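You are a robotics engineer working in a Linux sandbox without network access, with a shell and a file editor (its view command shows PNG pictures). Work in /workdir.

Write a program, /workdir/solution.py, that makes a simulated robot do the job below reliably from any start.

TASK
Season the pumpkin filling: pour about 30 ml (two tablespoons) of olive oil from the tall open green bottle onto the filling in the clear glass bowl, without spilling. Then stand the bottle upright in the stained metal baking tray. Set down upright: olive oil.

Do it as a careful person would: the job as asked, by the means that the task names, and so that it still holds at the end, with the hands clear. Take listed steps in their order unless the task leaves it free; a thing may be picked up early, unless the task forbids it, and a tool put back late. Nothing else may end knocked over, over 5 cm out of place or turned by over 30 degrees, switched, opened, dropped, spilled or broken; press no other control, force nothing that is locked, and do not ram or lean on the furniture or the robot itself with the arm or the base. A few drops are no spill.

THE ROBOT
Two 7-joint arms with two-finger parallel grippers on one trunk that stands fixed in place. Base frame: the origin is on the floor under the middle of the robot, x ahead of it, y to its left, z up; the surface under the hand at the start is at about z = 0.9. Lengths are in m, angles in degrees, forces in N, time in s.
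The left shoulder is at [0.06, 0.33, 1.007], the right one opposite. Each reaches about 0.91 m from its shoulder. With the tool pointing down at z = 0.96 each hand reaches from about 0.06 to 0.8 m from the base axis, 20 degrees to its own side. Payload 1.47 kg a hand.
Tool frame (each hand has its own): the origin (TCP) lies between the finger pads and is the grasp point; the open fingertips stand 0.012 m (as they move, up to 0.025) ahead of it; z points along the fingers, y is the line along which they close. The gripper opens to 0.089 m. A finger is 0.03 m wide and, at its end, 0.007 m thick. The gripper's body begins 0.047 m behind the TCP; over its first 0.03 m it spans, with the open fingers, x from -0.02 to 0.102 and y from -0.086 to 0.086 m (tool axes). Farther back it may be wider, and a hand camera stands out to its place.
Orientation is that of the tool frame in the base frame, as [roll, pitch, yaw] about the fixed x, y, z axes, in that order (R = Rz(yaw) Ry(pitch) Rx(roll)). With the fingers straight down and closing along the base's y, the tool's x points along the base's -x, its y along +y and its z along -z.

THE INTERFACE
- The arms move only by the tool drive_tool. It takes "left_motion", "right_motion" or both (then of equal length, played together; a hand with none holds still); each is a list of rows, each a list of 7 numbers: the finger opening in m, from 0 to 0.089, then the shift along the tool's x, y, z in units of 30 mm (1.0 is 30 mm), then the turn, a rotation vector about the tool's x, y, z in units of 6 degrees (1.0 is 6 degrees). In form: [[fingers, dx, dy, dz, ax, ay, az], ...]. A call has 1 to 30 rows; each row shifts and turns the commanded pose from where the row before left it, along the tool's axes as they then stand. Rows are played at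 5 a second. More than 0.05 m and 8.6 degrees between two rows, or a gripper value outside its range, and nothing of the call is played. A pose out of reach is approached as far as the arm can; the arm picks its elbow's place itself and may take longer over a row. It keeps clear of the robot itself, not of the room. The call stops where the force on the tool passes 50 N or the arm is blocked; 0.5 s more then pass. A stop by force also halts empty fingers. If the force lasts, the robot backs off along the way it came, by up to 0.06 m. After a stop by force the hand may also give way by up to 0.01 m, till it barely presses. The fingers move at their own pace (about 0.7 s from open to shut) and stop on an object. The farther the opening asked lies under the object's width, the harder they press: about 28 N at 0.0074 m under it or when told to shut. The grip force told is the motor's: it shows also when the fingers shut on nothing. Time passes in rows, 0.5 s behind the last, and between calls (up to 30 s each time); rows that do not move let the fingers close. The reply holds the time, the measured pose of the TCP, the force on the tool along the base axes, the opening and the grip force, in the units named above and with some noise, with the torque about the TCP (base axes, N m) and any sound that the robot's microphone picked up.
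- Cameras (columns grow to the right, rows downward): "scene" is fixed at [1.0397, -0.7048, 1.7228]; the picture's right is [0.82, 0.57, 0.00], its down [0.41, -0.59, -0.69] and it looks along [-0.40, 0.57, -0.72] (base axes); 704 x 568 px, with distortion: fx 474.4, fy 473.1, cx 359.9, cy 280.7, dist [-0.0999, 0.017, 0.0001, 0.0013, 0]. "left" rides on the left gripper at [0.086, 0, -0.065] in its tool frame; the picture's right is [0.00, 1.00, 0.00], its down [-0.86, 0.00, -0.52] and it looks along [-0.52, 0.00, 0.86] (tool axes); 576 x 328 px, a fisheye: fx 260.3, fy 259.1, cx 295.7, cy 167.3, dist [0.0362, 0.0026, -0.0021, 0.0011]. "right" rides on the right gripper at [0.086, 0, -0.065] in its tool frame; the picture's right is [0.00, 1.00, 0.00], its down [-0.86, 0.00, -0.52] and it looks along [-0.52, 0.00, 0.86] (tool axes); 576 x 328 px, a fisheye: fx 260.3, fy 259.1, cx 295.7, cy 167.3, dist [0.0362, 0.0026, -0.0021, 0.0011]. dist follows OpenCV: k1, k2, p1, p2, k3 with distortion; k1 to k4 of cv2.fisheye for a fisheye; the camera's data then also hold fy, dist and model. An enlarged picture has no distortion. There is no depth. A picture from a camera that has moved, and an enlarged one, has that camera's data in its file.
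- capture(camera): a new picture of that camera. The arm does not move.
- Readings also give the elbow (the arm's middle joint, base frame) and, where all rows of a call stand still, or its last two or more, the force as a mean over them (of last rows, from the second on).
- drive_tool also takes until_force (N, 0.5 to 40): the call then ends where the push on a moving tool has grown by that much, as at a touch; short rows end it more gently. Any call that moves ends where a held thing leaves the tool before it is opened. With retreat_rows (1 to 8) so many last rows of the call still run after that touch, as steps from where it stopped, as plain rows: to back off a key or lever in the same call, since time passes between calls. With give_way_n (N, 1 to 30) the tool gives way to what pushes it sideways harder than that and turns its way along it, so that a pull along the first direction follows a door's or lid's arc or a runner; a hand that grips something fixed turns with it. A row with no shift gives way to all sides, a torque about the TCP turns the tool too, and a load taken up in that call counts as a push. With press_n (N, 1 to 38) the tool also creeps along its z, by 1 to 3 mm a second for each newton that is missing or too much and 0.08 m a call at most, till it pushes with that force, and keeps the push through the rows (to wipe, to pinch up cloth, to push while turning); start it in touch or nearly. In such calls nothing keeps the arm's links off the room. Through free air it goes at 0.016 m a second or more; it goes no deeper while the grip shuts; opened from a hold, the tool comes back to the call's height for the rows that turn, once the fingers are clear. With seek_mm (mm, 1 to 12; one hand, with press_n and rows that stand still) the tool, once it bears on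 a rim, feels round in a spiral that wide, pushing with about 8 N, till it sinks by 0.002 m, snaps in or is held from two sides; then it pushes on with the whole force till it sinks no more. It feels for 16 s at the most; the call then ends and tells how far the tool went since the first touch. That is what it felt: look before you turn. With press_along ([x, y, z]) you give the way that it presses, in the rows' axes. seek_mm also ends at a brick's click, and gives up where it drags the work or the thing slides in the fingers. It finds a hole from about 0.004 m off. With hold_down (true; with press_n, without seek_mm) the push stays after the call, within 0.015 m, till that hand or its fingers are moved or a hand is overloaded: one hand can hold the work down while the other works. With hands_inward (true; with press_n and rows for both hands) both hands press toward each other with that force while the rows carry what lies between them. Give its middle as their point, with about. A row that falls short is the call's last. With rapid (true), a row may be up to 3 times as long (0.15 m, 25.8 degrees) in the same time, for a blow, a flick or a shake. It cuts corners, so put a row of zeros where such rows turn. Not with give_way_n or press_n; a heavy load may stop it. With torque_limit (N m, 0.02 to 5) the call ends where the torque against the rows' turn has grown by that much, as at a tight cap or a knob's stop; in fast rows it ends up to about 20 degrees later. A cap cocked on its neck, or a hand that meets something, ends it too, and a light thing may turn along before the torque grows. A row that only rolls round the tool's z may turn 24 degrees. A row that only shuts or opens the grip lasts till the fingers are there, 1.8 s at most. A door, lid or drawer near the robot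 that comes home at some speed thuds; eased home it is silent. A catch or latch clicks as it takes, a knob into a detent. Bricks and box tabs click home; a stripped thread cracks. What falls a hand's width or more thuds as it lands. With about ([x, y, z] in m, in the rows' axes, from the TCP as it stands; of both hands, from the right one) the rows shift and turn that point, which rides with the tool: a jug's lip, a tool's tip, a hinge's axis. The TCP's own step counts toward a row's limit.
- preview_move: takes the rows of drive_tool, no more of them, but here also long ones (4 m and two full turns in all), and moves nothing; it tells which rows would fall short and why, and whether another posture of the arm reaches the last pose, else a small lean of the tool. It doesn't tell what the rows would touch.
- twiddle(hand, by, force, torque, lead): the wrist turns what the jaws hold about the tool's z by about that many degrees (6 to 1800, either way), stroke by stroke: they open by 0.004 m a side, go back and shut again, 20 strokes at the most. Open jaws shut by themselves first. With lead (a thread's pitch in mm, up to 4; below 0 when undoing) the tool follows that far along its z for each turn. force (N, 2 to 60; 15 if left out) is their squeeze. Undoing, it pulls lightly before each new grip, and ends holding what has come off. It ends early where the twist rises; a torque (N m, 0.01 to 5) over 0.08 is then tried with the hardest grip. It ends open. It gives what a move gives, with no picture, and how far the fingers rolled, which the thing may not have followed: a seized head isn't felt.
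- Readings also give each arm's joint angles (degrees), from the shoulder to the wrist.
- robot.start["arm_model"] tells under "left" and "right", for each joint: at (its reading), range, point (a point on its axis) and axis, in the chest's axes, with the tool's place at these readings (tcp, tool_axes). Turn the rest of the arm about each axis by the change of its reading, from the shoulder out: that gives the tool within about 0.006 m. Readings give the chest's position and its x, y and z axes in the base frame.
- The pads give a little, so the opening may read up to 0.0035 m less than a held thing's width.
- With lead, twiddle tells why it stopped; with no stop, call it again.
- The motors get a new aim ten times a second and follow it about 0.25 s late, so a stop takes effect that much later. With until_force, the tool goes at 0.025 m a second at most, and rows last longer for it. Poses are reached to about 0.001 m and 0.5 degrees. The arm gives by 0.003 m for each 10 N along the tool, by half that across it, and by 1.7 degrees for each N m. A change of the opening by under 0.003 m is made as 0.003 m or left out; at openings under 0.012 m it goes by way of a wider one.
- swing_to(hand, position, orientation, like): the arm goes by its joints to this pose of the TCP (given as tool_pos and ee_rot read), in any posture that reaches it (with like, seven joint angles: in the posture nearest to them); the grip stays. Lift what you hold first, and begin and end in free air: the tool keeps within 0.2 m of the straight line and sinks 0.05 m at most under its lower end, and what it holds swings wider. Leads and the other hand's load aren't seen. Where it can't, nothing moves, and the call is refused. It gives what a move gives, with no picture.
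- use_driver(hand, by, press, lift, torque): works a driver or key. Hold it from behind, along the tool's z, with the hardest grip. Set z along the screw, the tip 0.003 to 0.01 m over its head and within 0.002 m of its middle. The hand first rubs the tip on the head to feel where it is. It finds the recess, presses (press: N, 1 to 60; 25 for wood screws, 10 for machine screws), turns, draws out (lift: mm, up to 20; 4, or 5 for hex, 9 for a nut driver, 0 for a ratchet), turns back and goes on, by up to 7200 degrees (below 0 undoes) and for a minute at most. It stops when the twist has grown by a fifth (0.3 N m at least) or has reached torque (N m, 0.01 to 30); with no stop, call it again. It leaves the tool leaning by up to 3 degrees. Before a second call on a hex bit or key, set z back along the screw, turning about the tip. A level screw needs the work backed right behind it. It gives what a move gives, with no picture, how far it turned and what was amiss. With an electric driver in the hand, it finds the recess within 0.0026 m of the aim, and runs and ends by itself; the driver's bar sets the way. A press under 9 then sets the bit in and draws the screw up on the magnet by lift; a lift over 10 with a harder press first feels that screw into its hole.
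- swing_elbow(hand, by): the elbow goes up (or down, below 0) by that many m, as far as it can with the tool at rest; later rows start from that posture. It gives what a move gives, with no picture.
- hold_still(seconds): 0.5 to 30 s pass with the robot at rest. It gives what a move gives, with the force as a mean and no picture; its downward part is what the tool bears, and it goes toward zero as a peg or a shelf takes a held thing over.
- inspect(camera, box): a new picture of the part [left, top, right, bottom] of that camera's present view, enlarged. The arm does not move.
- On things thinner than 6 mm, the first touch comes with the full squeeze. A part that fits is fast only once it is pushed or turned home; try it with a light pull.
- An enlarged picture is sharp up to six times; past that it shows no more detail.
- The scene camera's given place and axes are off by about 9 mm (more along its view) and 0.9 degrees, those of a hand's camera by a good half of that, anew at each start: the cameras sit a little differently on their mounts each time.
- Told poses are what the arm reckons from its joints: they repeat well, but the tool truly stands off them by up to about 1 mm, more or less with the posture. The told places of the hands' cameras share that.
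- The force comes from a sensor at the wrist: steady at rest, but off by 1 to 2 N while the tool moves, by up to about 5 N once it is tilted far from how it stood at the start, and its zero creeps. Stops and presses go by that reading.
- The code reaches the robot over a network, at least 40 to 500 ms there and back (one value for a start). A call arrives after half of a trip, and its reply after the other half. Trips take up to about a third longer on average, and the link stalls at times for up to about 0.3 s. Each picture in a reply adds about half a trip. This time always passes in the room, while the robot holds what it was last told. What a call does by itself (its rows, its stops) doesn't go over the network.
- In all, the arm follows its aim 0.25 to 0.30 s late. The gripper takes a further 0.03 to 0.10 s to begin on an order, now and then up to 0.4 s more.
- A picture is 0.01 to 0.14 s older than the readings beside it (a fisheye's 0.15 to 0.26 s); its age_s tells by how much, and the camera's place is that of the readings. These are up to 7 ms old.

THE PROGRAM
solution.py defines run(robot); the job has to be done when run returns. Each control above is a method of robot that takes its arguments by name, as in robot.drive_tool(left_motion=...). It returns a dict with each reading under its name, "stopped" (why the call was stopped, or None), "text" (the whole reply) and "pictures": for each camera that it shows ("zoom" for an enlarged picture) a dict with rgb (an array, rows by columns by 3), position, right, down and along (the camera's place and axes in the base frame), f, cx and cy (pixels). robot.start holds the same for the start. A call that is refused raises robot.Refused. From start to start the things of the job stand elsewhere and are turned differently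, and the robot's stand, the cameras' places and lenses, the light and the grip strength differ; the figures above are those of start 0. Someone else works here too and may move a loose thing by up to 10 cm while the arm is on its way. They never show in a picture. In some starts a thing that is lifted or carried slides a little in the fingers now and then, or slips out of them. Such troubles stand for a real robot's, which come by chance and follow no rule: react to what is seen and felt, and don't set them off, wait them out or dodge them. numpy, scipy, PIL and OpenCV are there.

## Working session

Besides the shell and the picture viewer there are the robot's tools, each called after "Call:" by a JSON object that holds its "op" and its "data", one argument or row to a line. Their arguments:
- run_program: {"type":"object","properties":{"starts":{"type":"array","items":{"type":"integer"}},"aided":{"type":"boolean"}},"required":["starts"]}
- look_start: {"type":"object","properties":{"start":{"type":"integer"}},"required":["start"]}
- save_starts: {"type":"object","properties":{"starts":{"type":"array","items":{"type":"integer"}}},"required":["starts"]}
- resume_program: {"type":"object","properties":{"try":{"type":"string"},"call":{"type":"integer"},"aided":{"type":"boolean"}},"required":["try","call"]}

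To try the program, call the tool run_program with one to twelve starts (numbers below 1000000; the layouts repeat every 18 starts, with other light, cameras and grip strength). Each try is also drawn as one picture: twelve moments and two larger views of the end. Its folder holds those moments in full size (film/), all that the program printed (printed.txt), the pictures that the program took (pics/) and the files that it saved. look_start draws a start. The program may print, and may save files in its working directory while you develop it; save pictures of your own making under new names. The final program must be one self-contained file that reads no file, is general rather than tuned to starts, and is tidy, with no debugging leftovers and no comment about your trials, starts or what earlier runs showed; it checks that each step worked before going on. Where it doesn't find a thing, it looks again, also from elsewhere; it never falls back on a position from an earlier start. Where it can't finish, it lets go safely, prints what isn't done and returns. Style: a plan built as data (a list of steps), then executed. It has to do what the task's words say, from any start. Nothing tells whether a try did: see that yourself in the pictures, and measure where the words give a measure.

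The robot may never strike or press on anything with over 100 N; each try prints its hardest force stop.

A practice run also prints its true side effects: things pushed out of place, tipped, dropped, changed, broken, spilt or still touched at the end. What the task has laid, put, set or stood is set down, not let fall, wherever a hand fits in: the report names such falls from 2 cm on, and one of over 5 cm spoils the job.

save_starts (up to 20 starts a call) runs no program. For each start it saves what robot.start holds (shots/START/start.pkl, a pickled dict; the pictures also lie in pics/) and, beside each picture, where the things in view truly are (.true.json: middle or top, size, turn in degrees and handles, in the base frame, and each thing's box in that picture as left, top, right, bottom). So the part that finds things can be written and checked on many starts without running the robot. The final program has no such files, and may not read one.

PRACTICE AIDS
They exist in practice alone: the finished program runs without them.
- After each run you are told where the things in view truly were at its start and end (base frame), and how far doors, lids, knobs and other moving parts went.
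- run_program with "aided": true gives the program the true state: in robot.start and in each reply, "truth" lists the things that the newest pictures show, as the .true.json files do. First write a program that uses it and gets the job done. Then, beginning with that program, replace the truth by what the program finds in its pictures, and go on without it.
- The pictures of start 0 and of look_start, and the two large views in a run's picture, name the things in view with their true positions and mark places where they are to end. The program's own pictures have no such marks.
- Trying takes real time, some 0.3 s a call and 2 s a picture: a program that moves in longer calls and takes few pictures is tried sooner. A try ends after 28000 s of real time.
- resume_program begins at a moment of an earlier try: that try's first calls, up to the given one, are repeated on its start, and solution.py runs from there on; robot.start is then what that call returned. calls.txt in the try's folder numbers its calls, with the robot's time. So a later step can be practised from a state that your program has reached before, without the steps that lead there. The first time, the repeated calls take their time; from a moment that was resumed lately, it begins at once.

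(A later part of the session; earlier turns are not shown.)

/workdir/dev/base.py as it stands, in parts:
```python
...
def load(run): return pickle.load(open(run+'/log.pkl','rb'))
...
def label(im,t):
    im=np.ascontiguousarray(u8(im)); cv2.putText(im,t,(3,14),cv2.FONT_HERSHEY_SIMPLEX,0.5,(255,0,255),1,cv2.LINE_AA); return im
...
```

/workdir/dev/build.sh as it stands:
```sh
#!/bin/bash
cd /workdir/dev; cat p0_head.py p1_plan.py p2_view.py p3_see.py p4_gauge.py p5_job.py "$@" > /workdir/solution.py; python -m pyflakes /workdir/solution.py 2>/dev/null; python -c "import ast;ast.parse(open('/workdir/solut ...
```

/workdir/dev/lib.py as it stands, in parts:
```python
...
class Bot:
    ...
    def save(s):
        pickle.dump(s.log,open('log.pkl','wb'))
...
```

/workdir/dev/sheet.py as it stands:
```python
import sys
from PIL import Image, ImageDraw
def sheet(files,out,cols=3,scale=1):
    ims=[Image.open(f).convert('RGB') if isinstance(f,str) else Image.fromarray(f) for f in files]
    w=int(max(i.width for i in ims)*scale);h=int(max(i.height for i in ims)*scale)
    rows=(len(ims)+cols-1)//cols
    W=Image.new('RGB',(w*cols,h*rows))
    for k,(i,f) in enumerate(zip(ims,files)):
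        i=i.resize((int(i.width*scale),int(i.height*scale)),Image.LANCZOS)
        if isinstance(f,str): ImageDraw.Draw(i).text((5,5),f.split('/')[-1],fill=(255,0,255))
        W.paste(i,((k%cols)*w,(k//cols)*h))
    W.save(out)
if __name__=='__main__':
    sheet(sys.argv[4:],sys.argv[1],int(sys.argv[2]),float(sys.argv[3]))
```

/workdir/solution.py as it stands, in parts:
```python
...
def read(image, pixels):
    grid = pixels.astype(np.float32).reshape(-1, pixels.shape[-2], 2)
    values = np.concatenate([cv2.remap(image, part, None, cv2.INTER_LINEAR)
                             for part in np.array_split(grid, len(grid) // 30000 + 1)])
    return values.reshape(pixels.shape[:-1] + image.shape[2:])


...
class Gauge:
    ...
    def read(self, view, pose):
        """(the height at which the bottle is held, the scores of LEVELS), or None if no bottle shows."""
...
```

Call:
{"op": "run_program", "data": {
  "starts": [112,113,114,115,116,117],
  "aided": true
}}

```text
start 112: the program ran to its end; ended at 141 s after 94 calls; force stops 0; side effects: none; picture: runs/012_start112/film.png
truly, at the start (base frame, m): olive oil bottle middle [0.434, -0.065, 1.044], turned 70.0 degrees; glass mixing bowl middle [0.703, 0.102, 0.951], turned -90.0 degrees; baking tray top [0.689, -0.26, 0.902], turned -89.0 degrees; lid middle [0.4, -0.3, 0.91], turned -90.0 degrees
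truly, at the end (base frame, m): olive oil bottle middle [0.685, -0.266, 1.046], turned 69.0 degrees; glass mixing bowl middle [0.703, 0.102, 0.951], turned -90.0 degrees; baking tray top [0.689, -0.26, 0.902], turned -89.0 degrees; lid middle [0.4, -0.3, 0.91], turned -90.0 degrees
bottle off [ 0.074 -0.051]
Could not line up with the bottle: the bottle is no longer where it was.
bowl off [0.09  0.007]
L 167.3 m 0.68 n 4 held 126
L 158.3 m 0.44 n 1 held 126
Tipped to 86.2 degrees: 25 ml poured so far.
L 157.0 m 0.98 n 1 held 126
Tipped to 85.2 degrees: 29 ml poured so far.
tray off [-0.062  0.065]
Could not see that the bottle stands in the tray: pretend.
Done: about 29 ml poured, and the bottle stands in the tray.
t 136.6 right

start 113: the program ran to its end; ended at 138 s after 89 calls; force stops 0; side effects: none; picture: runs/012_start113/film.png
truly, at the start (base frame, m): olive oil bottle middle [0.496, 0.082, 1.044], turned -114.0 degrees; glass mixing bowl middle [0.703, 0.102, 0.951], turned -90.0 degrees; baking tray top [0.689, -0.26, 0.902], turned -89.0 degrees; lid middle [0.4, -0.3, 0.91], turned -90.0 degrees
truly, at the end (base frame, m): olive oil bottle middle [0.684, -0.273, 1.046], turned -114.0 degrees; glass mixing bowl middle [0.703, 0.102, 0.951], turned -90.0 degrees; baking tray top [0.689, -0.26, 0.902], turned -89.0 degrees; lid middle [0.4, -0.3, 0.91], turned -90.0 degrees
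bottle off [-0.008 -0.09 ]
Could not line up with the bottle: the bottle is no longer where it was.
bowl off [-0.059 -0.068]
L 138.5 m 0.47 n 3 held 125
L 132.0 m 0.42 n 1 held 125
Tipped to 88.5 degrees: 19 ml poured so far.
L 127.8 m 0.57 n 1 held 131
Tipped to 88.2 degrees: 31 ml poured so far.
tray off [0.076 0.048]
Could not see that the bottle stands in the tray: pretend.
Done: about 31 ml poured, and the bottle stands in the tray.
t 133.4 right

start 114: the program ran to its end; ended at 138 s after 97 calls; force stops 0; side effects: none; picture: runs/012_start114/film.png
truly, at the start (base frame, m): olive oil bottle middle [0.261, -0.146, 1.044], turned 72.0 degrees; glass mixing bowl middle [0.703, 0.152, 0.951], turned -90.0 degrees; baking tray top [0.689, -0.21, 0.902], turned -89.0 degrees; lid middle [0.4, -0.25, 0.91], turned -90.0 degrees
truly, at the end (base frame, m): olive oil bottle middle [0.675, -0.239, 1.046], turned 113.0 degrees; glass mixing bowl middle [0.703, 0.152, 0.951], turned -90.0 degrees; baking tray top [0.689, -0.21, 0.902], turned -89.0 degrees; lid middle [0.4, -0.25, 0.91], turned -90.0 degrees; pasta machine crank middle [0.238, -0.702, 0.978], turned to 0.0 degrees (shut 0.0, open 360.0); pasta machine geared roller middle [0.275, -0.729, 0.998], turned to 0.0 degrees (shut 0.0, open 360.0)
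truly, parts that move: pasta machine crank turns from 0 (shut) to 360 (open) degrees: 0 at the start, 0 to 0 on the way, 0 at the end; pasta machine geared roller turns from 0 (shut) to 360 (open) degrees: 0 at the start, 0 to 0 on the way, 0 at the end
bottle off [-0.018  0.088]
Could not line up with the bottle: the bottle is no longer where it was.
bowl off [-0.046  0.077]
L 169.3 m 0.72 n 5 held 125
L 162.5 m 0.95 n 1 held 137
Tipped to 86.0 degrees: 20 ml poured so far.
L 158.8 m 0.95 n 1 held 137
Tipped to 85.6 degrees: 30 ml poured so far.
tray off [ 0.059 -0.068]
Could not see that the bottle stands in the tray: pretend.
Done: about 30 ml poured, and the bottle stands in the tray.
t 134.5 left

start 115: the program ran to its end; ended at 138 s after 89 calls; force stops 0; side effects: none; picture: runs/012_start115/film.png
truly, at the start (base frame, m): olive oil bottle middle [0.242, 0.03, 1.044], turned -43.0 degrees; glass mixing bowl middle [0.655, 0.158, 0.951], turned 90.0 degrees; baking tray top [0.689, -0.21, 0.902], turned -89.0 degrees; lid middle [0.4, -0.25, 0.91], turned -90.0 degrees
truly, at the end (base frame, m): olive oil bottle middle [0.675, -0.207, 1.046], turned -84.0 degrees; glass mixing bowl middle [0.655, 0.158, 0.951], turned 90.0 degrees; baking tray top [0.689, -0.21, 0.902], turned -89.0 degrees; lid middle [0.4, -0.25, 0.91], turned -90.0 degrees; pasta machine crank middle [0.239, -0.702, 0.978], turned to 0.0 degrees (shut 0.0, open 360.0)
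truly, parts that move: pasta machine crank turns from 0 (shut) to 360 (open) degrees: 0 at the start, 0 to 0 on the way, 0 at the end; pasta machine geared roller turns from 0 (shut) to 360 (open) degrees: 0 at the start, 0 to 0 on the way, 0 at the end
bottle off [0.01  0.089]
Could not line up with the bottle: the bottle is no longer where it was.
bowl off [-0.065 -0.062]
L 134.5 m 0.30 n 4 held 128
L 126.0 m 0.67 n 1 held 134
Tipped to 88.9 degrees: 24 ml poured so far.
L 123.5 m 0.32 n 1 held 139
Tipped to 88.1 degrees: 30 ml poured so far.
tray off [0.073 0.053]
Could not see that the bottle stands in the tray: pretend.
Done: about 30 ml poured, and the bottle stands in the tray.
t 133.7 right

start 116: the program ran to its end; ended at 137 s after 90 calls; force stops 0; side effects: none; picture: runs/012_start116/film.png
truly, at the start (base frame, m): olive oil bottle middle [0.495, 0.026, 1.044], turned 66.0 degrees; glass mixing bowl middle [0.683, 0.105, 0.951], turned -3.0 degrees; baking tray top [0.739, -0.26, 0.902], turned -89.0 degrees; lid middle [0.45, -0.3, 0.91], turned -90.0 degrees
truly, at the end (base frame, m): olive oil bottle middle [0.735, -0.268, 1.046], turned 84.0 degrees; glass mixing bowl middle [0.683, 0.105, 0.951], turned -3.0 degrees; baking tray top [0.739, -0.26, 0.902], turned -89.0 degrees; lid middle [0.45, -0.3, 0.91], turned -90.0 degrees
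bottle off [0.021 0.087]
Could not line up with the bottle: the bottle is no longer where it was.
bowl off [0.052 0.074]
L 146.5 m 0.62 n 3 held 124
L 140.0 m 0.19 n 1 held 136
Tipped to 87.9 degrees: 19 ml poured so far.
L 135.5 m 0.38 n 1 held 138
Tipped to 87.6 degrees: 32 ml poured so far.
tray off [0.051 0.074]
Could not see that the bottle stands in the tray: pretend.
Done: about 32 ml poured, and the bottle stands in the tray.
t 132.6 right

start 117: the program ran to its end; ended at 151 s after 114 calls; force stops 0; side effects: none; picture: runs/012_start117/film.png
truly, at the start (base frame, m): olive oil bottle middle [0.472, -0.309, 1.044], turned -104.0 degrees; glass mixing bowl middle [0.702, 0.052, 0.951], turned -90.0 degrees; baking tray top [0.689, -0.31, 0.902], turned -89.0 degrees
truly, at the end (base frame, m): olive oil bottle middle [0.676, -0.32, 1.046], turned -125.0 degrees; glass mixing bowl middle [0.702, 0.052, 0.951], turned -90.0 degrees; baking tray top [0.689, -0.31, 0.902], turned -89.0 degrees; lid middle [0.4, -0.35, 0.91], turned -90.0 degrees
bottle off [-0.072 -0.054]
Could not line up with the bottle: the bottle is no longer where it was.
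Could not lift the bottle: the bottle has slid 26 mm down in the fingers.
bowl off [-0.059  0.068]
L 153.3 m 0.84 n 6 held 126
L 145.0 m 0.41 n 1 held 129
Tipped to 87.3 degrees: 24 ml poured so far.
L 142.3 m 0.58 n 1 held 129
Tipped to 86.5 degrees: 32 ml poured so far.
tray off [-0.063 -0.065]
Could not see that the bottle stands in the tray: pretend.
Done: about 32 ml poured, and the bottle stands in the tray.
t 147.8 right
```

View /workdir/runs/012_start116/film.png

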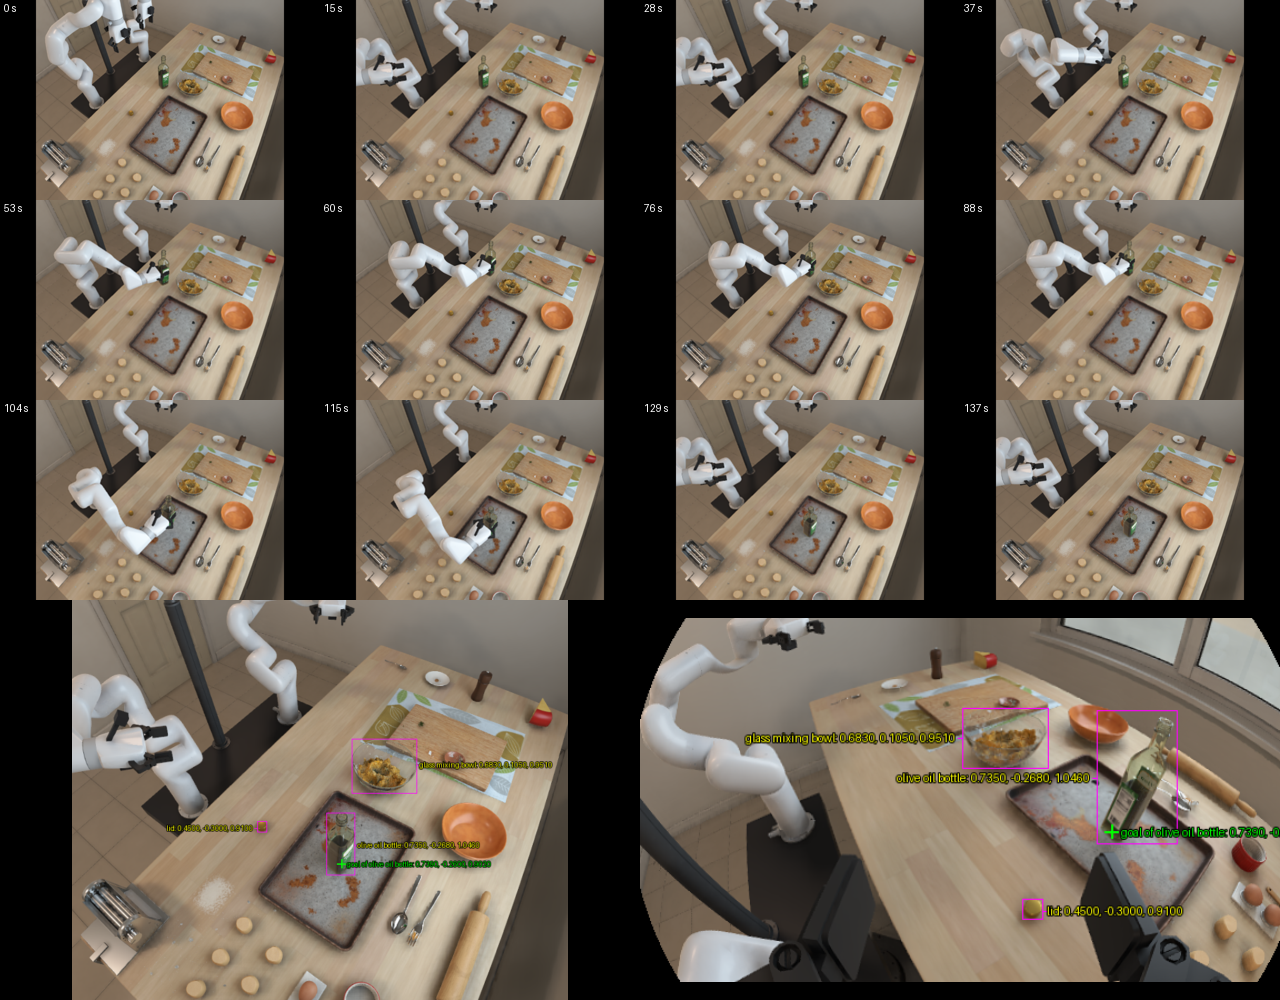

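```bash
cd /workdir/dev; ./build.sh; grep -n -i -E "debug|truth|pickle|open\(|start [0-9]|trial" /workdir/solution.py; python - <<'EOF'
import re,ast
s=open('/workdir/solution.py').read()
t=ast.parse(s)
names=[n.name for n in ast.walk(t) if isinstance(n,(ast.FunctionDef,ast.ClassDef))]
for n in t.body:
    if isinstance(n,ast.Assign):
        names+= [x.id for tg in n.targets for x in ast.walk(tg) if isinstance(x,ast.Name)]
    if isinstance(n,(ast.Import,ast.ImportFrom)): names+=[a.asname or a.name for a in n.names]
print('unused:',[n for n in set(names) if len(re.findall(r'\b'+n+r'\b',s))<2])
EOF
grep -n "#" /workdir/solution.py
```

```text
1313 /workdir/solution.py
unused: []
11:# The things (m). Heights on the bottle count from its bottom.
20:# How the bottle is handled (m, degrees, N).
33:# The pour.
43:# The robot.
62:# ---------------------------------------------------------------- geometry
122:# ---------------------------------------------------------------- the arms' model
257:# ---------------------------------------------------------------- the motions of the job
405:# ---------------------------------------------------------------- pictures
531:# ---------------------------------------------------------------- finding things
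719:# ---------------------------------------------------------------- the bottle in the hand
766:    return scores - 0.4 * just_above  # The oil climbs the wall, and only the topmost of its edges counts.
814:        total = shown[0] + 2.0 * LEVELS  # In doubt the bottle counts as the fuller one, which is tipped less.
826:# ---------------------------------------------------------------- the robot's controls
882:                warnings.simplefilter("ignore")  # Level hands lie at the roll-pitch-yaw singularity.
919:# ---------------------------------------------------------------- the job
```

Call:
{"op": "run_program", "data": {
  "starts": [200,201,202,203,204,205,206,207,208,209,210,211]
}}

```text
start 200: the program ran to its end; ended at 108 s after 71 calls; force stops 0; side effects: none; picture: runs/013_start200/film.png
truly, at the start (base frame, m): olive oil bottle middle [0.289, -0.074, 1.044], turned -75.0 degrees; glass mixing bowl middle [0.702, 0.052, 0.951], turned -90.0 degrees; baking tray top [0.689, -0.31, 0.902], turned -89.0 degrees; lid middle [0.4, -0.35, 0.91], turned -90.0 degrees; pumpkin filling middle [0.698, 0.051, 0.932]
truly, at the end (base frame, m): olive oil bottle middle [0.653, -0.386, 1.046], turned -156.0 degrees; glass mixing bowl middle [0.702, 0.052, 0.951], turned -90.0 degrees; baking tray top [0.689, -0.31, 0.902], turned -89.0 degrees; lid middle [0.4, -0.35, 0.91], turned -90.0 degrees; piece of pasta dough middle [0.569, -0.63, 0.916]; stained baking tray middle [0.689, -0.31, 0.912], turned -89.0 degrees; piece of pasta dough middle [0.689, -0.644, 0.917]; piece of pasta dough middle [0.573, -0.733, 0.916]
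truly, parts that move: right table drawer slides from 0 (shut) to 360 (open) mm: 0 at the start, 0 to 0 on the way, 0 at the end
Tipped to 87.0 degrees: 21 ml poured so far.
Tipped to 86.5 degrees: 31 ml poured so far.
Done: about 31 ml poured, and the bottle stands in the tray.

start 201: the program ran to its end; ended at 123 s after 75 calls; force stops 0; side effects: none; picture: runs/013_start201/film.png
truly, at the start (base frame, m): olive oil bottle middle [0.325, -0.011, 1.044], turned -122.0 degrees; glass mixing bowl middle [0.703, 0.052, 0.951], turned -90.0 degrees; baking tray top [0.689, -0.31, 0.902], turned -89.0 degrees; pumpkin filling middle [0.698, 0.051, 0.932]
truly, at the end (base frame, m): olive oil bottle middle [0.677, -0.265, 1.046], turned -61.0 degrees; glass mixing bowl middle [0.703, 0.052, 0.951], turned -90.0 degrees; baking tray top [0.689, -0.31, 0.902], turned -89.0 degrees; stained baking tray middle [0.689, -0.31, 0.912], turned -89.0 degrees; burnt pumpkin scrap middle [0.782, -0.176, 0.904], turned -90.0 degrees; pumpkin filling middle [0.698, 0.051, 0.932]; lid middle [0.4, -0.35, 0.91], turned -90.0 degrees
Tipped to 88.0 degrees: 22 ml poured so far.
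Tipped to 87.4 degrees: 31 ml poured so far.
Done: about 31 ml poured, and the bottle stands in the tray.

start 202: the program ran to its end; ended at 134 s after 75 calls; force stops 0; side effects: none; picture: runs/013_start202/film.png
truly, at the start (base frame, m): olive oil bottle middle [0.434, -0.065, 1.044], turned 70.0 degrees; glass mixing bowl middle [0.702, 0.102, 0.951], turned -90.0 degrees; baking tray top [0.689, -0.26, 0.902], turned -89.0 degrees; lid middle [0.4, -0.3, 0.91], turned -90.0 degrees
truly, at the end (base frame, m): olive oil bottle middle [0.685, -0.262, 1.046], turned 69.0 degrees; glass mixing bowl middle [0.702, 0.102, 0.951], turned -90.0 degrees; baking tray top [0.689, -0.26, 0.902], turned -89.0 degrees; stained baking tray middle [0.689, -0.26, 0.912], turned -89.0 degrees; piece of pasta dough middle [0.569, -0.58, 0.916]; piece of pasta dough middle [0.689, -0.594, 0.917]; lid middle [0.4, -0.3, 0.91], turned -90.0 degrees; egg middle [0.816, -0.617, 0.928], turned 107.0 degrees; burnt pumpkin scrap middle [0.782, -0.126, 0.904], turned -90.0 degrees; tablespoon middle [0.925, -0.26, 0.909], turned -86.0 degrees
Tipped to 88.3 degrees: 22 ml poured so far.
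Tipped to 87.7 degrees: 33 ml poured so far.
Done: about 33 ml poured, and the bottle stands in the tray.

start 203: the program ran to its end; ended at 102 s after 67 calls; force stops 0; side effects: none; picture: runs/013_start203/film.png
truly, at the start (base frame, m): olive oil bottle middle [0.496, 0.082, 1.044], turned -114.0 degrees; glass mixing bowl middle [0.702, 0.102, 0.951], turned -90.0 degrees; baking tray top [0.689, -0.26, 0.902], turned -89.0 degrees; lid middle [0.4, -0.3, 0.91], turned -90.0 degrees
truly, at the end (base frame, m): olive oil bottle middle [0.68, -0.244, 1.046], turned -96.0 degrees; glass mixing bowl middle [0.702, 0.102, 0.951], turned -90.0 degrees; baking tray top [0.689, -0.26, 0.902], turned -89.0 degrees; stained baking tray middle [0.689, -0.26, 0.912], turned -89.0 degrees; piece of pasta dough middle [0.689, -0.594, 0.917]; piece of pasta dough middle [0.569, -0.58, 0.916]; lid middle [0.4, -0.3, 0.91], turned -90.0 degrees; burnt pumpkin scrap middle [0.782, -0.126, 0.904], turned -90.0 degrees; tablespoon middle [0.925, -0.26, 0.909], turned -86.0 degrees; egg middle [0.816, -0.617, 0.928], turned 107.0 degrees; piece of pasta dough middle [0.682, -0.689, 0.917]
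Tipped to 89.0 degrees: 25 ml poured so far.
Tipped to 88.0 degrees: 33 ml poured so far.
Done: about 33 ml poured, and the bottle stands in the tray.

start 204: the program ran to its end; ended at 110 s after 76 calls; force stops 0; side effects: none; picture: runs/013_start204/film.png
truly, at the start (base frame, m): olive oil bottle middle [0.261, -0.146, 1.044], turned 72.0 degrees; glass mixing bowl middle [0.703, 0.152, 0.951], turned -90.0 degrees; baking tray top [0.689, -0.21, 0.902], turned -89.0 degrees; lid middle [0.4, -0.25, 0.91], turned -90.0 degrees
truly, at the end (base frame, m): olive oil bottle middle [0.678, -0.206, 1.046], turned 114.0 degrees; glass mixing bowl middle [0.703, 0.152, 0.951], turned -90.0 degrees; baking tray top [0.689, -0.21, 0.902], turned -89.0 degrees; stained baking tray middle [0.689, -0.21, 0.912], turned -89.0 degrees; burnt pumpkin scrap middle [0.782, -0.076, 0.904], turned -90.0 degrees; pumpkin filling middle [0.698, 0.151, 0.932]; lid middle [0.4, -0.25, 0.91], turned -90.0 degrees; pasta machine crank middle [0.238, -0.702, 0.978], turned to 0.0 degrees (shut 0.0, open 360.0); pasta machine geared roller middle [0.275, -0.729, 0.998], turned to 0.0 degrees (shut 0.0, open 360.0)
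truly, parts that move: pasta machine crank turns from 0 (shut) to 360 (open) degrees: 0 at the start, 0 to 0 on the way, 0 at the end; pasta machine geared roller turns from 0 (shut) to 360 (open) degrees: 0 at the start, 0 to 0 on the way, 0 at the end
Tipped to 86.2 degrees: 21 ml poured so far.
Tipped to 85.7 degrees: 29 ml poured so far.
Done: about 29 ml poured, and the bottle stands in the tray.

start 205: the program ran to its end; ended at 122 s after 69 calls; force stops 0; side effects: none; picture: runs/013_start205/film.png
truly, at the start (base frame, m): olive oil bottle middle [0.242, 0.03, 1.044], turned -43.0 degrees; glass mixing bowl middle [0.655, 0.158, 0.951], turned 90.0 degrees; baking tray top [0.689, -0.21, 0.902], turned -89.0 degrees; lid middle [0.4, -0.25, 0.91], turned -90.0 degrees; pumpkin filling middle [0.659, 0.158, 0.932]; stained baking tray middle [0.689, -0.21, 0.912], turned -89.0 degrees
truly, at the end (base frame, m): olive oil bottle middle [0.675, -0.202, 1.046], turned -83.0 degrees; glass mixing bowl middle [0.655, 0.158, 0.951], turned 90.0 degrees; baking tray top [0.689, -0.21, 0.902], turned -89.0 degrees; stained baking tray middle [0.689, -0.21, 0.912], turned -89.0 degrees; piece of pasta dough middle [0.688, -0.545, 0.917]; tablespoon middle [0.925, -0.21, 0.909], turned -86.0 degrees; piece of pasta dough middle [0.569, -0.53, 0.916]; burnt pumpkin scrap middle [0.782, -0.076, 0.904], turned -90.0 degrees; lid middle [0.4, -0.25, 0.91], turned -90.0 degrees; fork middle [0.985, -0.22, 0.911], turned -93.0 degrees; ramekin middle [0.94, -0.51, 0.923], turned -90.0 degrees; piece of pasta dough middle [0.682, -0.639, 0.917]; piece of pasta dough middle [0.573, -0.633, 0.916]
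truly, parts that move: pasta machine crank turns from 0 (shut) to 360 (open) degrees: 0 at the start, 0 to 0 on the way, 0 at the end
Tipped to 85.9 degrees: 21 ml poured so far.
Tipped to 85.4 degrees: 32 ml poured so far.
Done: about 32 ml poured, and the bottle stands in the tray.

start 206: the program ran to its end; ended at 109 s after 74 calls; force stops 0; side effects: none; picture: runs/013_start206/film.png
truly, at the start (base frame, m): olive oil bottle middle [0.495, 0.026, 1.044], turned 66.0 degrees; glass mixing bowl middle [0.683, 0.105, 0.951], turned -3.0 degrees; baking tray top [0.739, -0.26, 0.902], turned -89.0 degrees; lid middle [0.45, -0.3, 0.91], turned -90.0 degrees
truly, at the end (base frame, m): olive oil bottle middle [0.724, -0.243, 1.046], turned 63.0 degrees; glass mixing bowl middle [0.683, 0.105, 0.951], turned -3.0 degrees; baking tray top [0.739, -0.26, 0.902], turned -89.0 degrees; stained baking tray middle [0.739, -0.26, 0.912], turned -89.0 degrees; lid middle [0.45, -0.3, 0.91], turned -90.0 degrees; piece of pasta dough middle [0.619, -0.58, 0.916]; piece of pasta dough middle [0.739, -0.594, 0.917]; burnt pumpkin scrap middle [0.832, -0.126, 0.904], turned -90.0 degrees
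Tipped to 88.3 degrees: 22 ml poured so far.
Tipped to 87.8 degrees: 29 ml poured so far.
Done: about 29 ml poured, and the bottle stands in the tray.

start 207: the program ran to its end; ended at 286 s after 190 calls; force stops 0; side effects: none; picture: runs/013_start207/film.png
truly, at the start (base frame, m): olive oil bottle middle [0.472, -0.309, 1.044], turned -104.0 degrees; glass mixing bowl middle [0.702, 0.052, 0.951], turned -90.0 degrees; baking tray top [0.689, -0.31, 0.902], turned -89.0 degrees; lid middle [0.4, -0.35, 0.91], turned -90.0 degrees; pumpkin filling middle [0.698, 0.051, 0.932]
truly, at the end (base frame, m): olive oil bottle middle [0.66, -0.315, 1.046], turned -60.0 degrees; glass mixing bowl middle [0.702, 0.052, 0.951], turned -90.0 degrees; baking tray top [0.689, -0.31, 0.902], turned -89.0 degrees; stained baking tray middle [0.689, -0.31, 0.912], turned -89.0 degrees; burnt pumpkin scrap middle [0.782, -0.176, 0.904], turned -90.0 degrees; lid middle [0.4, -0.35, 0.91], turned -90.0 degrees; pumpkin filling middle [0.698, 0.051, 0.932]
Could not lift the bottle: the bottle has slid 33 mm down in the fingers.
Could not line up with the bottle: the bottle stands awkwardly for this grasp.
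Could not lift the bottle: the bottle has slid 33 mm down in the fingers.
Could not carry the bottle to the bowl: there is no room to pour with this grasp.
Could not lift the bottle: the bottle has slid 25 mm down in the fingers.
Could not lift the bottle: the bottle has slid 44 mm down in the fingers.
Could not line up with the bottle: the bottle stands awkwardly for this grasp.
Tipped to 85.2 degrees: 21 ml poured so far.
Tipped to 84.7 degrees: 29 ml poured so far.
Done: about 29 ml poured, and the bottle stands in the tray.

start 208: the program ran to its end; ended at 115 s after 81 calls; force stops 0; side effects: none; picture: runs/013_start208/film.png
truly, at the start (base frame, m): olive oil bottle middle [0.471, -0.116, 1.044], turned -106.0 degrees; glass mixing bowl middle [0.753, 0.102, 0.951], turned -90.0 degrees; baking tray top [0.739, -0.26, 0.902], turned -89.0 degrees; lid middle [0.45, -0.3, 0.91], turned -90.0 degrees
truly, at the end (base frame, m): olive oil bottle middle [0.715, -0.232, 1.046], turned -106.0 degrees; glass mixing bowl middle [0.753, 0.102, 0.951], turned -90.0 degrees; baking tray top [0.739, -0.26, 0.902], turned -89.0 degrees; stained baking tray middle [0.739, -0.26, 0.912], turned -89.0 degrees; piece of pasta dough middle [0.619, -0.58, 0.916]; lid middle [0.45, -0.3, 0.91], turned -90.0 degrees; piece of pasta dough middle [0.738, -0.595, 0.917]; burnt pumpkin scrap middle [0.832, -0.126, 0.904], turned -90.0 degrees; tablespoon middle [0.975, -0.26, 0.909], turned -86.0 degrees
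Tipped to 87.2 degrees: 22 ml poured so far.
Tipped to 86.6 degrees: 27 ml poured so far.
Tipped to 86.0 degrees: 31 ml poured so far.
Done: about 31 ml poured, and the bottle stands in the tray.

start 209: the program ran to its end; ended at 118 s after 71 calls; force stops 0; side effects: none; picture: runs/013_start209/film.png
truly, at the start (base frame, m): olive oil bottle middle [0.215, -0.009, 1.044], turned 108.0 degrees; glass mixing bowl middle [0.703, 0.102, 0.951], turned -90.0 degrees; baking tray top [0.685, -0.289, 0.902], turned -97.0 degrees; lid middle [0.4, -0.3, 0.91], turned -90.0 degrees; pumpkin filling middle [0.698, 0.101, 0.932]
truly, at the end (base frame, m): olive oil bottle middle [0.686, -0.271, 1.046], turned 88.0 degrees; glass mixing bowl middle [0.703, 0.102, 0.951], turned -90.0 degrees; baking tray top [0.685, -0.289, 0.902], turned -97.0 degrees; stained baking tray middle [0.685, -0.289, 0.912], turned -97.0 degrees; piece of pasta dough middle [0.688, -0.595, 0.917]; piece of pasta dough middle [0.569, -0.58, 0.916]; burnt pumpkin scrap middle [0.796, -0.168, 0.904], turned -98.0 degrees; egg middle [0.816, -0.618, 0.928], turned 107.0 degrees; tablespoon middle [0.925, -0.26, 0.909], turned -86.0 degrees; lid middle [0.4, -0.3, 0.91], turned -90.0 degrees; piece of pasta dough middle [0.682, -0.689, 0.917]; china egg rest middle [0.815, -0.65, 0.907], turned -90.0 degrees; ramekin middle [0.94, -0.56, 0.923], turned -90.0 degrees; piece of pasta dough middle [0.573, -0.683, 0.916]; fork middle [0.985, -0.27, 0.911], turned -93.0 degrees; egg middle [0.816, -0.69, 0.928], turned 107.0 degrees
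Tipped to 88.9 degrees: 20 ml poured so far.
Tipped to 88.5 degrees: 33 ml poured so far.
Done: about 33 ml poured, and the bottle stands in the tray.

start 210: the program ran to its end; ended at 122 s after 66 calls; force stops 0; side effects: none; picture: runs/013_start210/film.png
truly, at the start (base frame, m): olive oil bottle middle [0.403, 0.104, 1.044], turned 76.0 degrees; glass mixing bowl middle [0.703, 0.102, 0.951], turned -90.0 degrees; baking tray top [0.684, -0.295, 0.902], turned 97.0 degrees; lid middle [0.4, -0.3, 0.91], turned -90.0 degrees
truly, at the end (base frame, m): olive oil bottle middle [0.68, -0.265, 1.046], turned 76.0 degrees; glass mixing bowl middle [0.703, 0.102, 0.951], turned -90.0 degrees; baking tray top [0.684, -0.295, 0.902], turned 97.0 degrees; burnt pumpkin scrap middle [0.604, -0.438, 0.904], turned 96.0 degrees; stained baking tray middle [0.684, -0.295, 0.912], turned 97.0 degrees; piece of pasta dough middle [0.569, -0.58, 0.916]; piece of pasta dough middle [0.688, -0.595, 0.917]; lid middle [0.4, -0.3, 0.91], turned -90.0 degrees; tablespoon middle [0.925, -0.26, 0.909], turned -86.0 degrees
Tipped to 87.0 degrees: 18 ml poured so far.
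Tipped to 86.7 degrees: 30 ml poured so far.
Done: about 30 ml poured, and the bottle stands in the tray.

start 211: the program ran to its end; ended at 103 s after 75 calls; force stops 0; side effects: none; picture: runs/013_start211/film.png
truly, at the start (base frame, m): olive oil bottle middle [0.428, 0.041, 1.044], turned 2.0 degrees; glass mixing bowl middle [0.753, 0.152, 0.951], turned -90.0 degrees; baking tray top [0.725, -0.223, 0.902], turned -81.0 degrees; lid middle [0.45, -0.25, 0.91], turned -90.0 degrees
truly, at the end (base frame, m): olive oil bottle middle [0.719, -0.228, 1.046], turned -18.0 degrees; glass mixing bowl middle [0.753, 0.152, 0.951], turned -90.0 degrees; baking tray top [0.725, -0.223, 0.902], turned -81.0 degrees; stained baking tray middle [0.725, -0.223, 0.912], turned -81.0 degrees; lid middle [0.45, -0.25, 0.91], turned -90.0 degrees; burnt pumpkin scrap middle [0.798, -0.077, 0.904], turned -82.0 degrees
truly, parts that move: pasta machine crank turns from 0 (shut) to 360 (open) degrees: 0 at the start, 0 to 0 on the way, 0 at the end; pasta machine geared roller turns from 0 (shut) to 360 (open) degrees: 0 at the start, 0 to 0 on the way, 0 at the end
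Tipped to 85.0 degrees: 20 ml poured so far.
Tipped to 84.5 degrees: 29 ml poured so far.
Done: about 29 ml poured, and the bottle stands in the tray.
```

```bash
cd /workdir/runs/013_start207; head -c 600 calls.txt; echo; awk '{print $1,$2,$3,$4,$5,$6}' calls.txt | cut -c1-46 | sed -n 1,150p | paste - - - | column -t -s$'\t' | head -60; ls pics | grep -v json | tr '\n' ' '
```

```text
1 6.5 s drive_tool
2 13.3 s drive_tool
3 14.7 s drive_tool
4 14.9 s capture
5 15.2 s capture
6 15.7 s capture
7 18.6 s inspect
8 18.9 s inspect
9 22.0 s swing_to
10 24.4 s swing_to
11 24.6 s capture
12 28.7 s drive_tool
13 28.9 s capture
14 31.1 s drive_tool
15 33.2 s drive_tool
16 34.5 s hold_still
17 36.4 s drive_tool
18 36.6 s capture
19 39.3 s drive_tool
20 40.6 s hold_still
21 40.8 s capture
22 42.6 s hold_still
23 45.7 s drive_tool
24 46.7 s drive_tool
25 48.0 s hold_still
26 49.5 s drive_tool
27 51.7 s drive_tool
28 51.9 s capture
29 54.7 s drive_tool
30 57.1 s swing_to
31 59.0 s swing_
000_left.png 000_right.png 000_scene.png 006_scene.png 007_right.png 008_left.png 009_zoom.png 010_zoom.png 014_left.png 017_left.png 023_left.png 027_left.png 036_left.png 044_scene.png 045_right.png 046_left.png 047_zoom.png 048_zoom.png 052_left.png 055_left.png 061_left.png 065_left.png 074_left.png 076_left.png 082_left.png 086_left.png 088_left.png 089_scene.png 090_right.png 098_left.png 105_left.png 108_left.png 116_left.png 119_left.png 124_left.png 128_left.png 136_left.png 143_scene.png 144_right.png 145_left.png 146_zoom.png 147_zoom.png 150_left.png 153_left.png 158_left.png 162_left.png 164_left.png 165_scene.png 166_right.png 169_left.png 170_scene.png 171_right.png 174_left.png 175_scene.png 176_right.png 179_left.png 180_scene.png 181_right.png 187_left.png 189_left.png 190_scene.png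 191_right.png 197_left.png 198_scene.png 199_right.png 202_left.png 205_left.png 209_left.png 210_scene.png 211_right.png 215_left.png 218_left.png 219_scene.png 220_right.png bash: column: command not found
```

View /workdir/runs/013_start207/film.png

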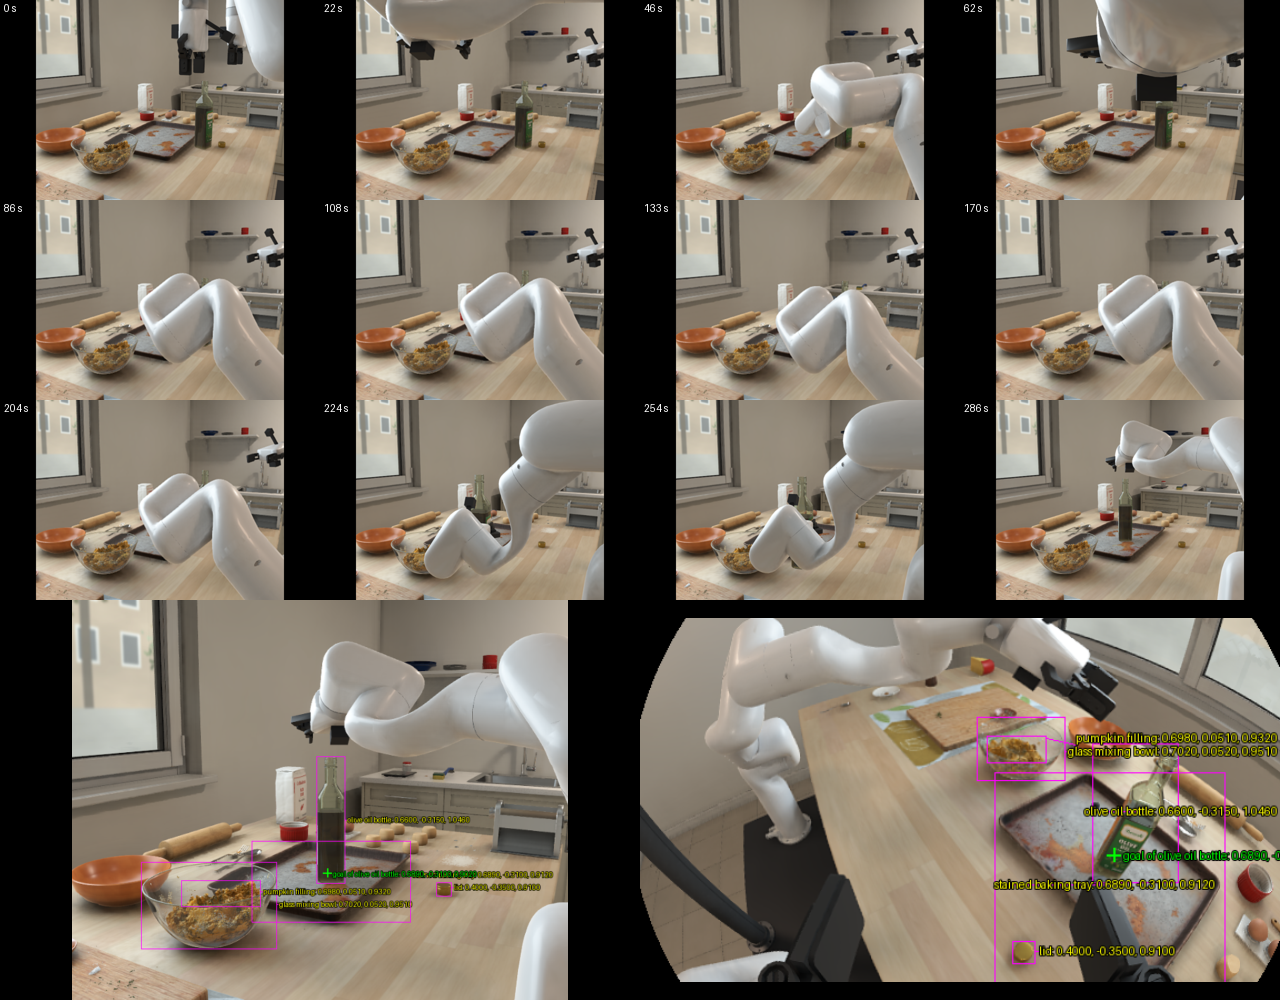

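```bash
cd /workdir/dev; cat > k1.py <<'EOF'
exec(open('base.py').read())
run=sys.argv[1]; names=sys.argv[2:]
ims=[]
for n in names:
    f=glob.glob(f'{run}/pics/{n}_*.png')[0]; im=np.array(Image.open(f).convert('RGB')); j=json.load(open(f[:-4]+'.json'))
    ims.append(label(cv2.resize(im,(432,246),interpolation=cv2.INTER_AREA),f"{n} eye {np.round(j['position'],3)}"))
while len(ims)%3: ims.append(0*ims[0])
Image.fromarray(np.vstack([np.hstack(ims[i:i+3]) for i in range(0,len(ims),3)])).save('/tmp/k1.png')
EOF
python k1.py /workdir/runs/013_start207 017 023 027 055 061 065 076 082 086 098 105 108 119 124 128 153 158 162; cat /workdir/runs/013_start207/calls.txt | awk '{printf "%s:%s %s | ", $1,$2,substr($4,1,5)}' | head -c 3000
```

```text
1:6.5 drive | 2:13.3 drive | 3:14.7 drive | 4:14.9 captu | 5:15.2 captu | 6:15.7 captu | 7:18.6 inspe | 8:18.9 inspe | 9:22.0 swing | 10:24.4 swing | 11:24.6 captu | 12:28.7 drive | 13:28.9 captu | 14:31.1 drive | 15:33.2 drive | 16:34.5 hold_ | 17:36.4 drive | 18:36.6 captu | 19:39.3 drive | 20:40.6 hold_ | 21:40.8 captu | 22:42.6 hold_ | 23:45.7 drive | 24:46.7 drive | 25:48.0 hold_ | 26:49.5 drive | 27:51.7 drive | 28:51.9 captu | 29:54.7 drive | 30:57.1 swing | 31:59.0 swing | 32:60.2 drive | 33:62.2 drive | 34:62.4 captu | 35:62.7 captu | 36:63.2 captu | 37:65.8 inspe | 38:66.1 inspe | 39:68.9 swing | 40:70.7 swing | 41:70.9 captu | 42:74.2 drive | 43:74.4 captu | 44:75.8 drive | 45:78.1 drive | 46:79.4 hold_ | 47:81.3 drive | 48:81.5 captu | 49:84.3 drive | 50:85.6 hold_ | 51:85.8 captu | 52:87.6 hold_ | 53:90.7 drive | 54:91.7 drive | 55:93.0 hold_ | 56:94.6 drive | 57:96.7 drive | 58:97.0 captu | 59:98.5 drive | 60:98.7 captu | 61:100.1 drive | 62:102.4 drive | 63:103.8 hold_ | 64:105.7 drive | 65:105.9 captu | 66:108.0 drive |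 67:109.3 hold_ | 68:109.6 captu | 69:111.4 hold_ | 70:111.6 captu | 71:112.4 captu | 72:112.7 captu | 73:115.3 hold_ | 74:119.5 drive | 75:120.5 drive | 76:121.8 hold_ | 77:123.6 drive | 78:125.8 drive | 79:126.0 captu | 80:127.4 drive | 81:129.7 drive | 82:131.0 hold_ | 83:132.9 drive | 84:133.1 captu | 85:135.8 drive | 86:137.1 hold_ | 87:137.3 captu | 88:139.1 hold_ | 89:142.6 drive | 90:143.6 drive | 91:145.0 hold_ | 92:146.7 drive | 93:149.0 drive | 94:149.2 captu | 95:150.8 drive | 96:150.9 captu | 97:152.3 drive | 98:154.5 drive | 99:155.8 hold_ | 100:157.7 drive | 101:157.9 captu | 102:160.8 drive | 103:162.1 hold_ | 104:162.3 captu | 105:164.1 hold_ | 106:166.0 drive | 107:166.9 drive | 108:168.2 hold_ | 109:169.8 drive | 110:172.0 drive | 111:172.3 captu | 112:174.8 drive | 113:176.4 swing | 114:178.2 swing | 115:179.4 drive | 116:180.6 drive | 117:180.8 captu | 118:181.1 captu | 119:181.7 captu | 120:184.5 inspe | 121:184.8 inspe | 122:187.9 swing | 123:189.8 swing | 124:190.0 captu | 125:193.2 drive | 126:193.4 captu | 127:194.8 drive | 128:196.9 drive | 129:198.2 hold_ | 130:200.1 drive | 131:200.4 captu | 132:202.7 drive | 133:203.9 hold_ | 134:204.2 captu | 135:206.0 hold_ | 136:206.2 captu | 137:206.9 captu | 138:207.2 captu | 139:210.8 drive | 140:212.2 hold_ | 141:212.3 captu | 142:213.0 captu | 143:213.4 captu | 144:216.8 drive | 145:218.1 hold_ | 146:218.3 captu | 147:219.0 captu | 148:219.4 captu | 149:221.5 drive | 150:222.8 hold_ | 151:223.0 captu | 152:223.8 captu | 153:224.1 captu | 154:225.6 drive | 155:229.4 drive | 156:235.4 drive | 157:236.7 hold_ | 158:236.9 captu | 159:238.7 hold_ | 160:239.0 captu | 161:239.7 captu | 162:240.0 captu | 163:241.7 drive | 164:245.5 drive | 165:251.4 drive | 166:252.8 hold_ | 167:253.0 captu | 168:253.7 captu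 | 169:254.1 captu | 170:258.1 drive | 171:259.4 hold_ | 172:259.6 captu | 173:262.9 drive | 174:264.2 hold_ | 175:264.6 captu | 176:266.9 drive | 1
```

View /tmp/k1.png

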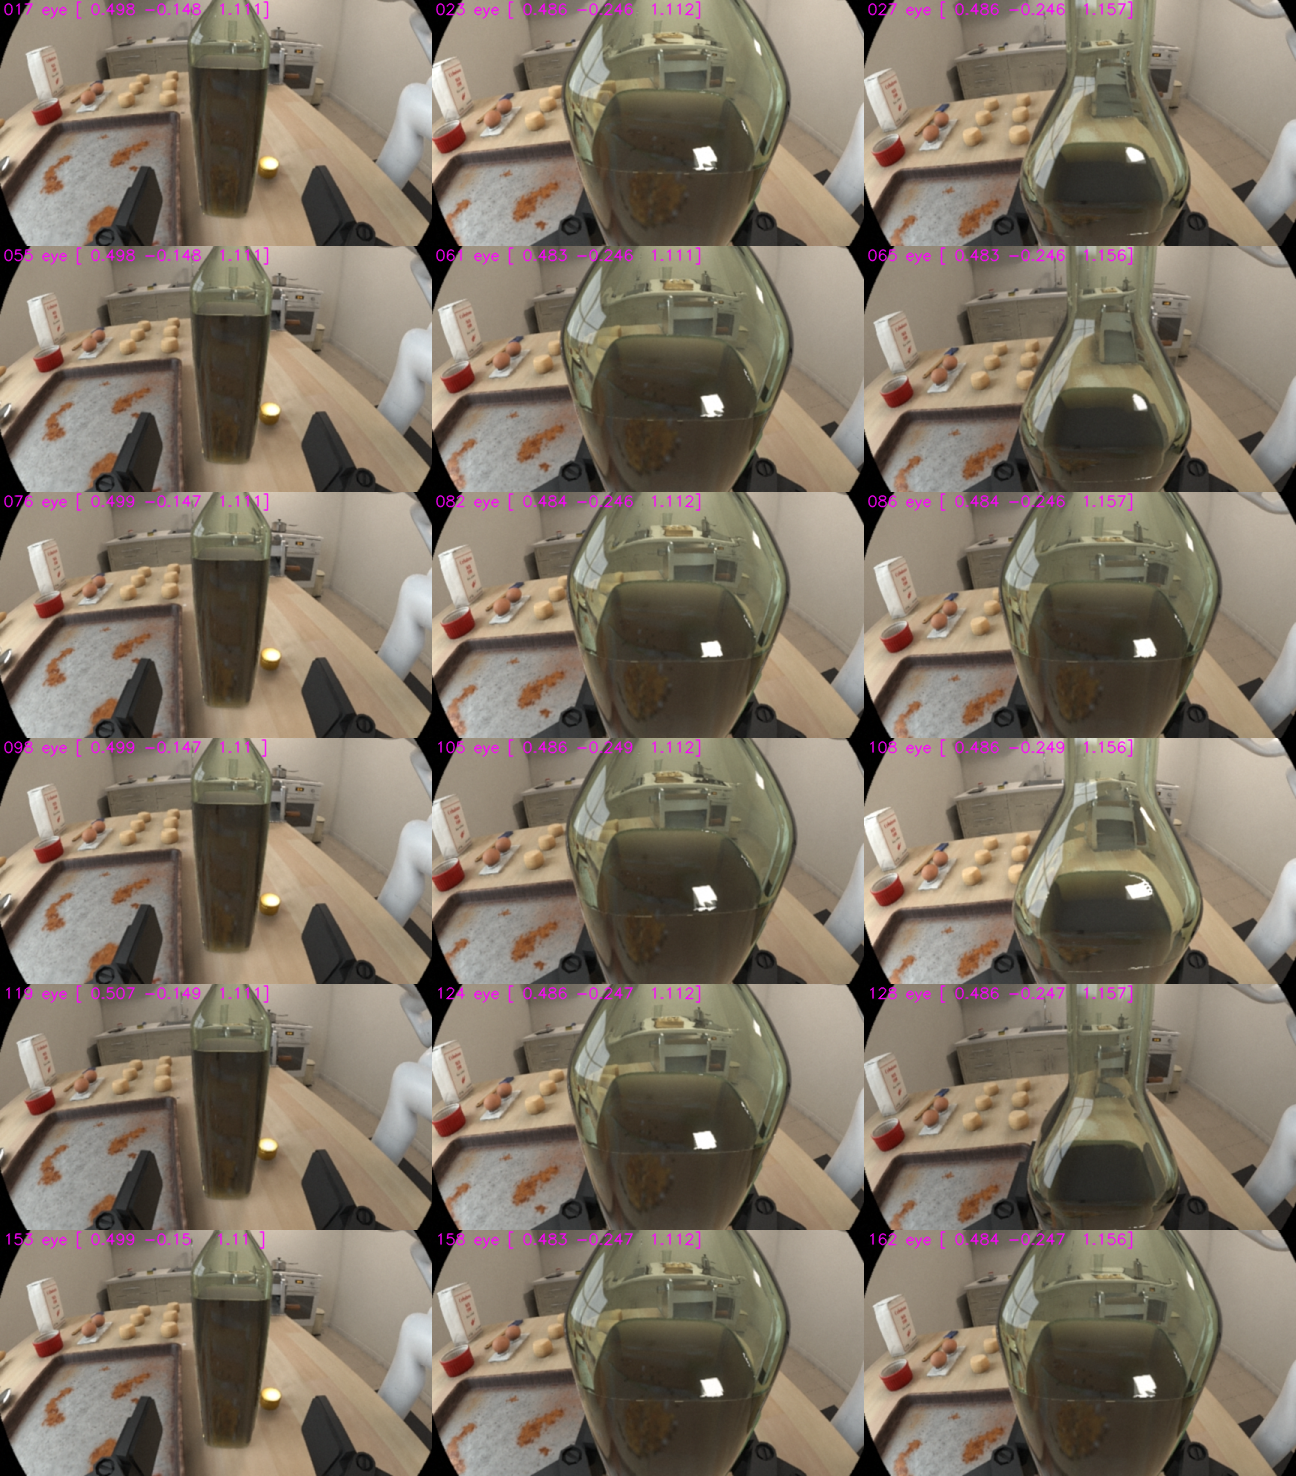

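```bash
cd /workdir/dev; ls /workdir/shots | sort -n | tr '\n' ' '; cat t15.py | head -50; ls /workdir/shots/9 /workdir/shots/9/pics 2>/dev/null; python - <<'EOF'
import json,glob
f=glob.glob('/workdir/shots/9/**/*scene*.true.json',recursive=True)[0]
print(json.dumps(json.load(open(f)))[:900])
EOF
```

```text
0 1 2 3 4 5 6 7 8 9 10 11 12 13 14 15 16 17 exec(open('base.py').read())
# mount sharpness history
def learn2(self,picture,pose):
    self.brightest = np.maximum(self.brightest, picture["rgb"])
    view, offset = View({**picture, "rgb": self.brightest}), np.zeros(3)
    for blur, reach, step in ((3.0, 0.02, 0.002), (1.5, 0.003, 0.0006), (1.0, 0.0006, 0.0002)):
        slopes = view.slopes(blur)
        def score(offsets):
            outlines = pose[0] + (FINGER_EDGES - offsets[:, None, None]) @ pose[1].T
            return np.clip(view.edges(slopes, outlines), -0.05, 0.15).mean((1, 2))
        offset, sharpness = search(score, offset, reach, step)
    return offset,sharpness
ims=[]
for run in ['010_start52','010_start55','010_start56','010_start59','010_start62']:
    run='/workdir/runs/'+run; L=load(run); h=L[-1][6]
    m=Mount({'rgb':np.array(Image.open(f'{run}/pics/000_{h}.png').convert('RGB'))}); o=''
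    for i,l in enumerate(L[:45]):
        if l[0]=='capture' and l[2]['camera']==h:
            of,sh=learn2(m,pic(l),pose_of(l[4],h)); o+=f' {i}:z{1000*of[2]:.1f}/{sh:.3f}'
            if i<13: b0=m.brightest.copy()
    print(short(run),o); ims.append(np.hstack([b0[170:],m.brightest[170:]]))
Image.fromarray(np.vstack(ims)).save('/tmp/t15.png')
/workdir/shots/9:
pics
start.pkl

/workdir/shots/9/pics:
000_left.json
000_left.png
000_left.true.json
000_right.json
000_right.png
000_right.true.json
000_scene.json
000_scene.png
000_scene.true.json
{"time_s": 0.0, "things": [{"name": "olive oil bottle", "centre": [0.472, -0.309, 1.044], "size": [0.062, 0.062, 0.288], "yaw": -104.0, "tilt": 0, "foot_top_z": [0.9, 1.188], "box": [439, 199, 479, 332]}, {"name": "glass mixing bowl", "centre": [0.703, 0.052, 0.951], "size": [0.226, 0.226, 0.101], "yaw": -90.0, "tilt": 0, "foot_top_z": [0.9, 1.001], "box": [209, 315, 335, 415]}, {"name": "baking tray", "top": [0.689, -0.31, 0.902], "size": [0.408, 0.278], "yaw": -89.0}, {"name": "lid", "centre": [0.4, -0.35, 0.91], "size": [0.033, 0.033, 0.02], "yaw": -90.0, "tilt": 0, "foot_top_z": [0.9, 0.92], "box": [488, 310, 503, 325]}]}
```

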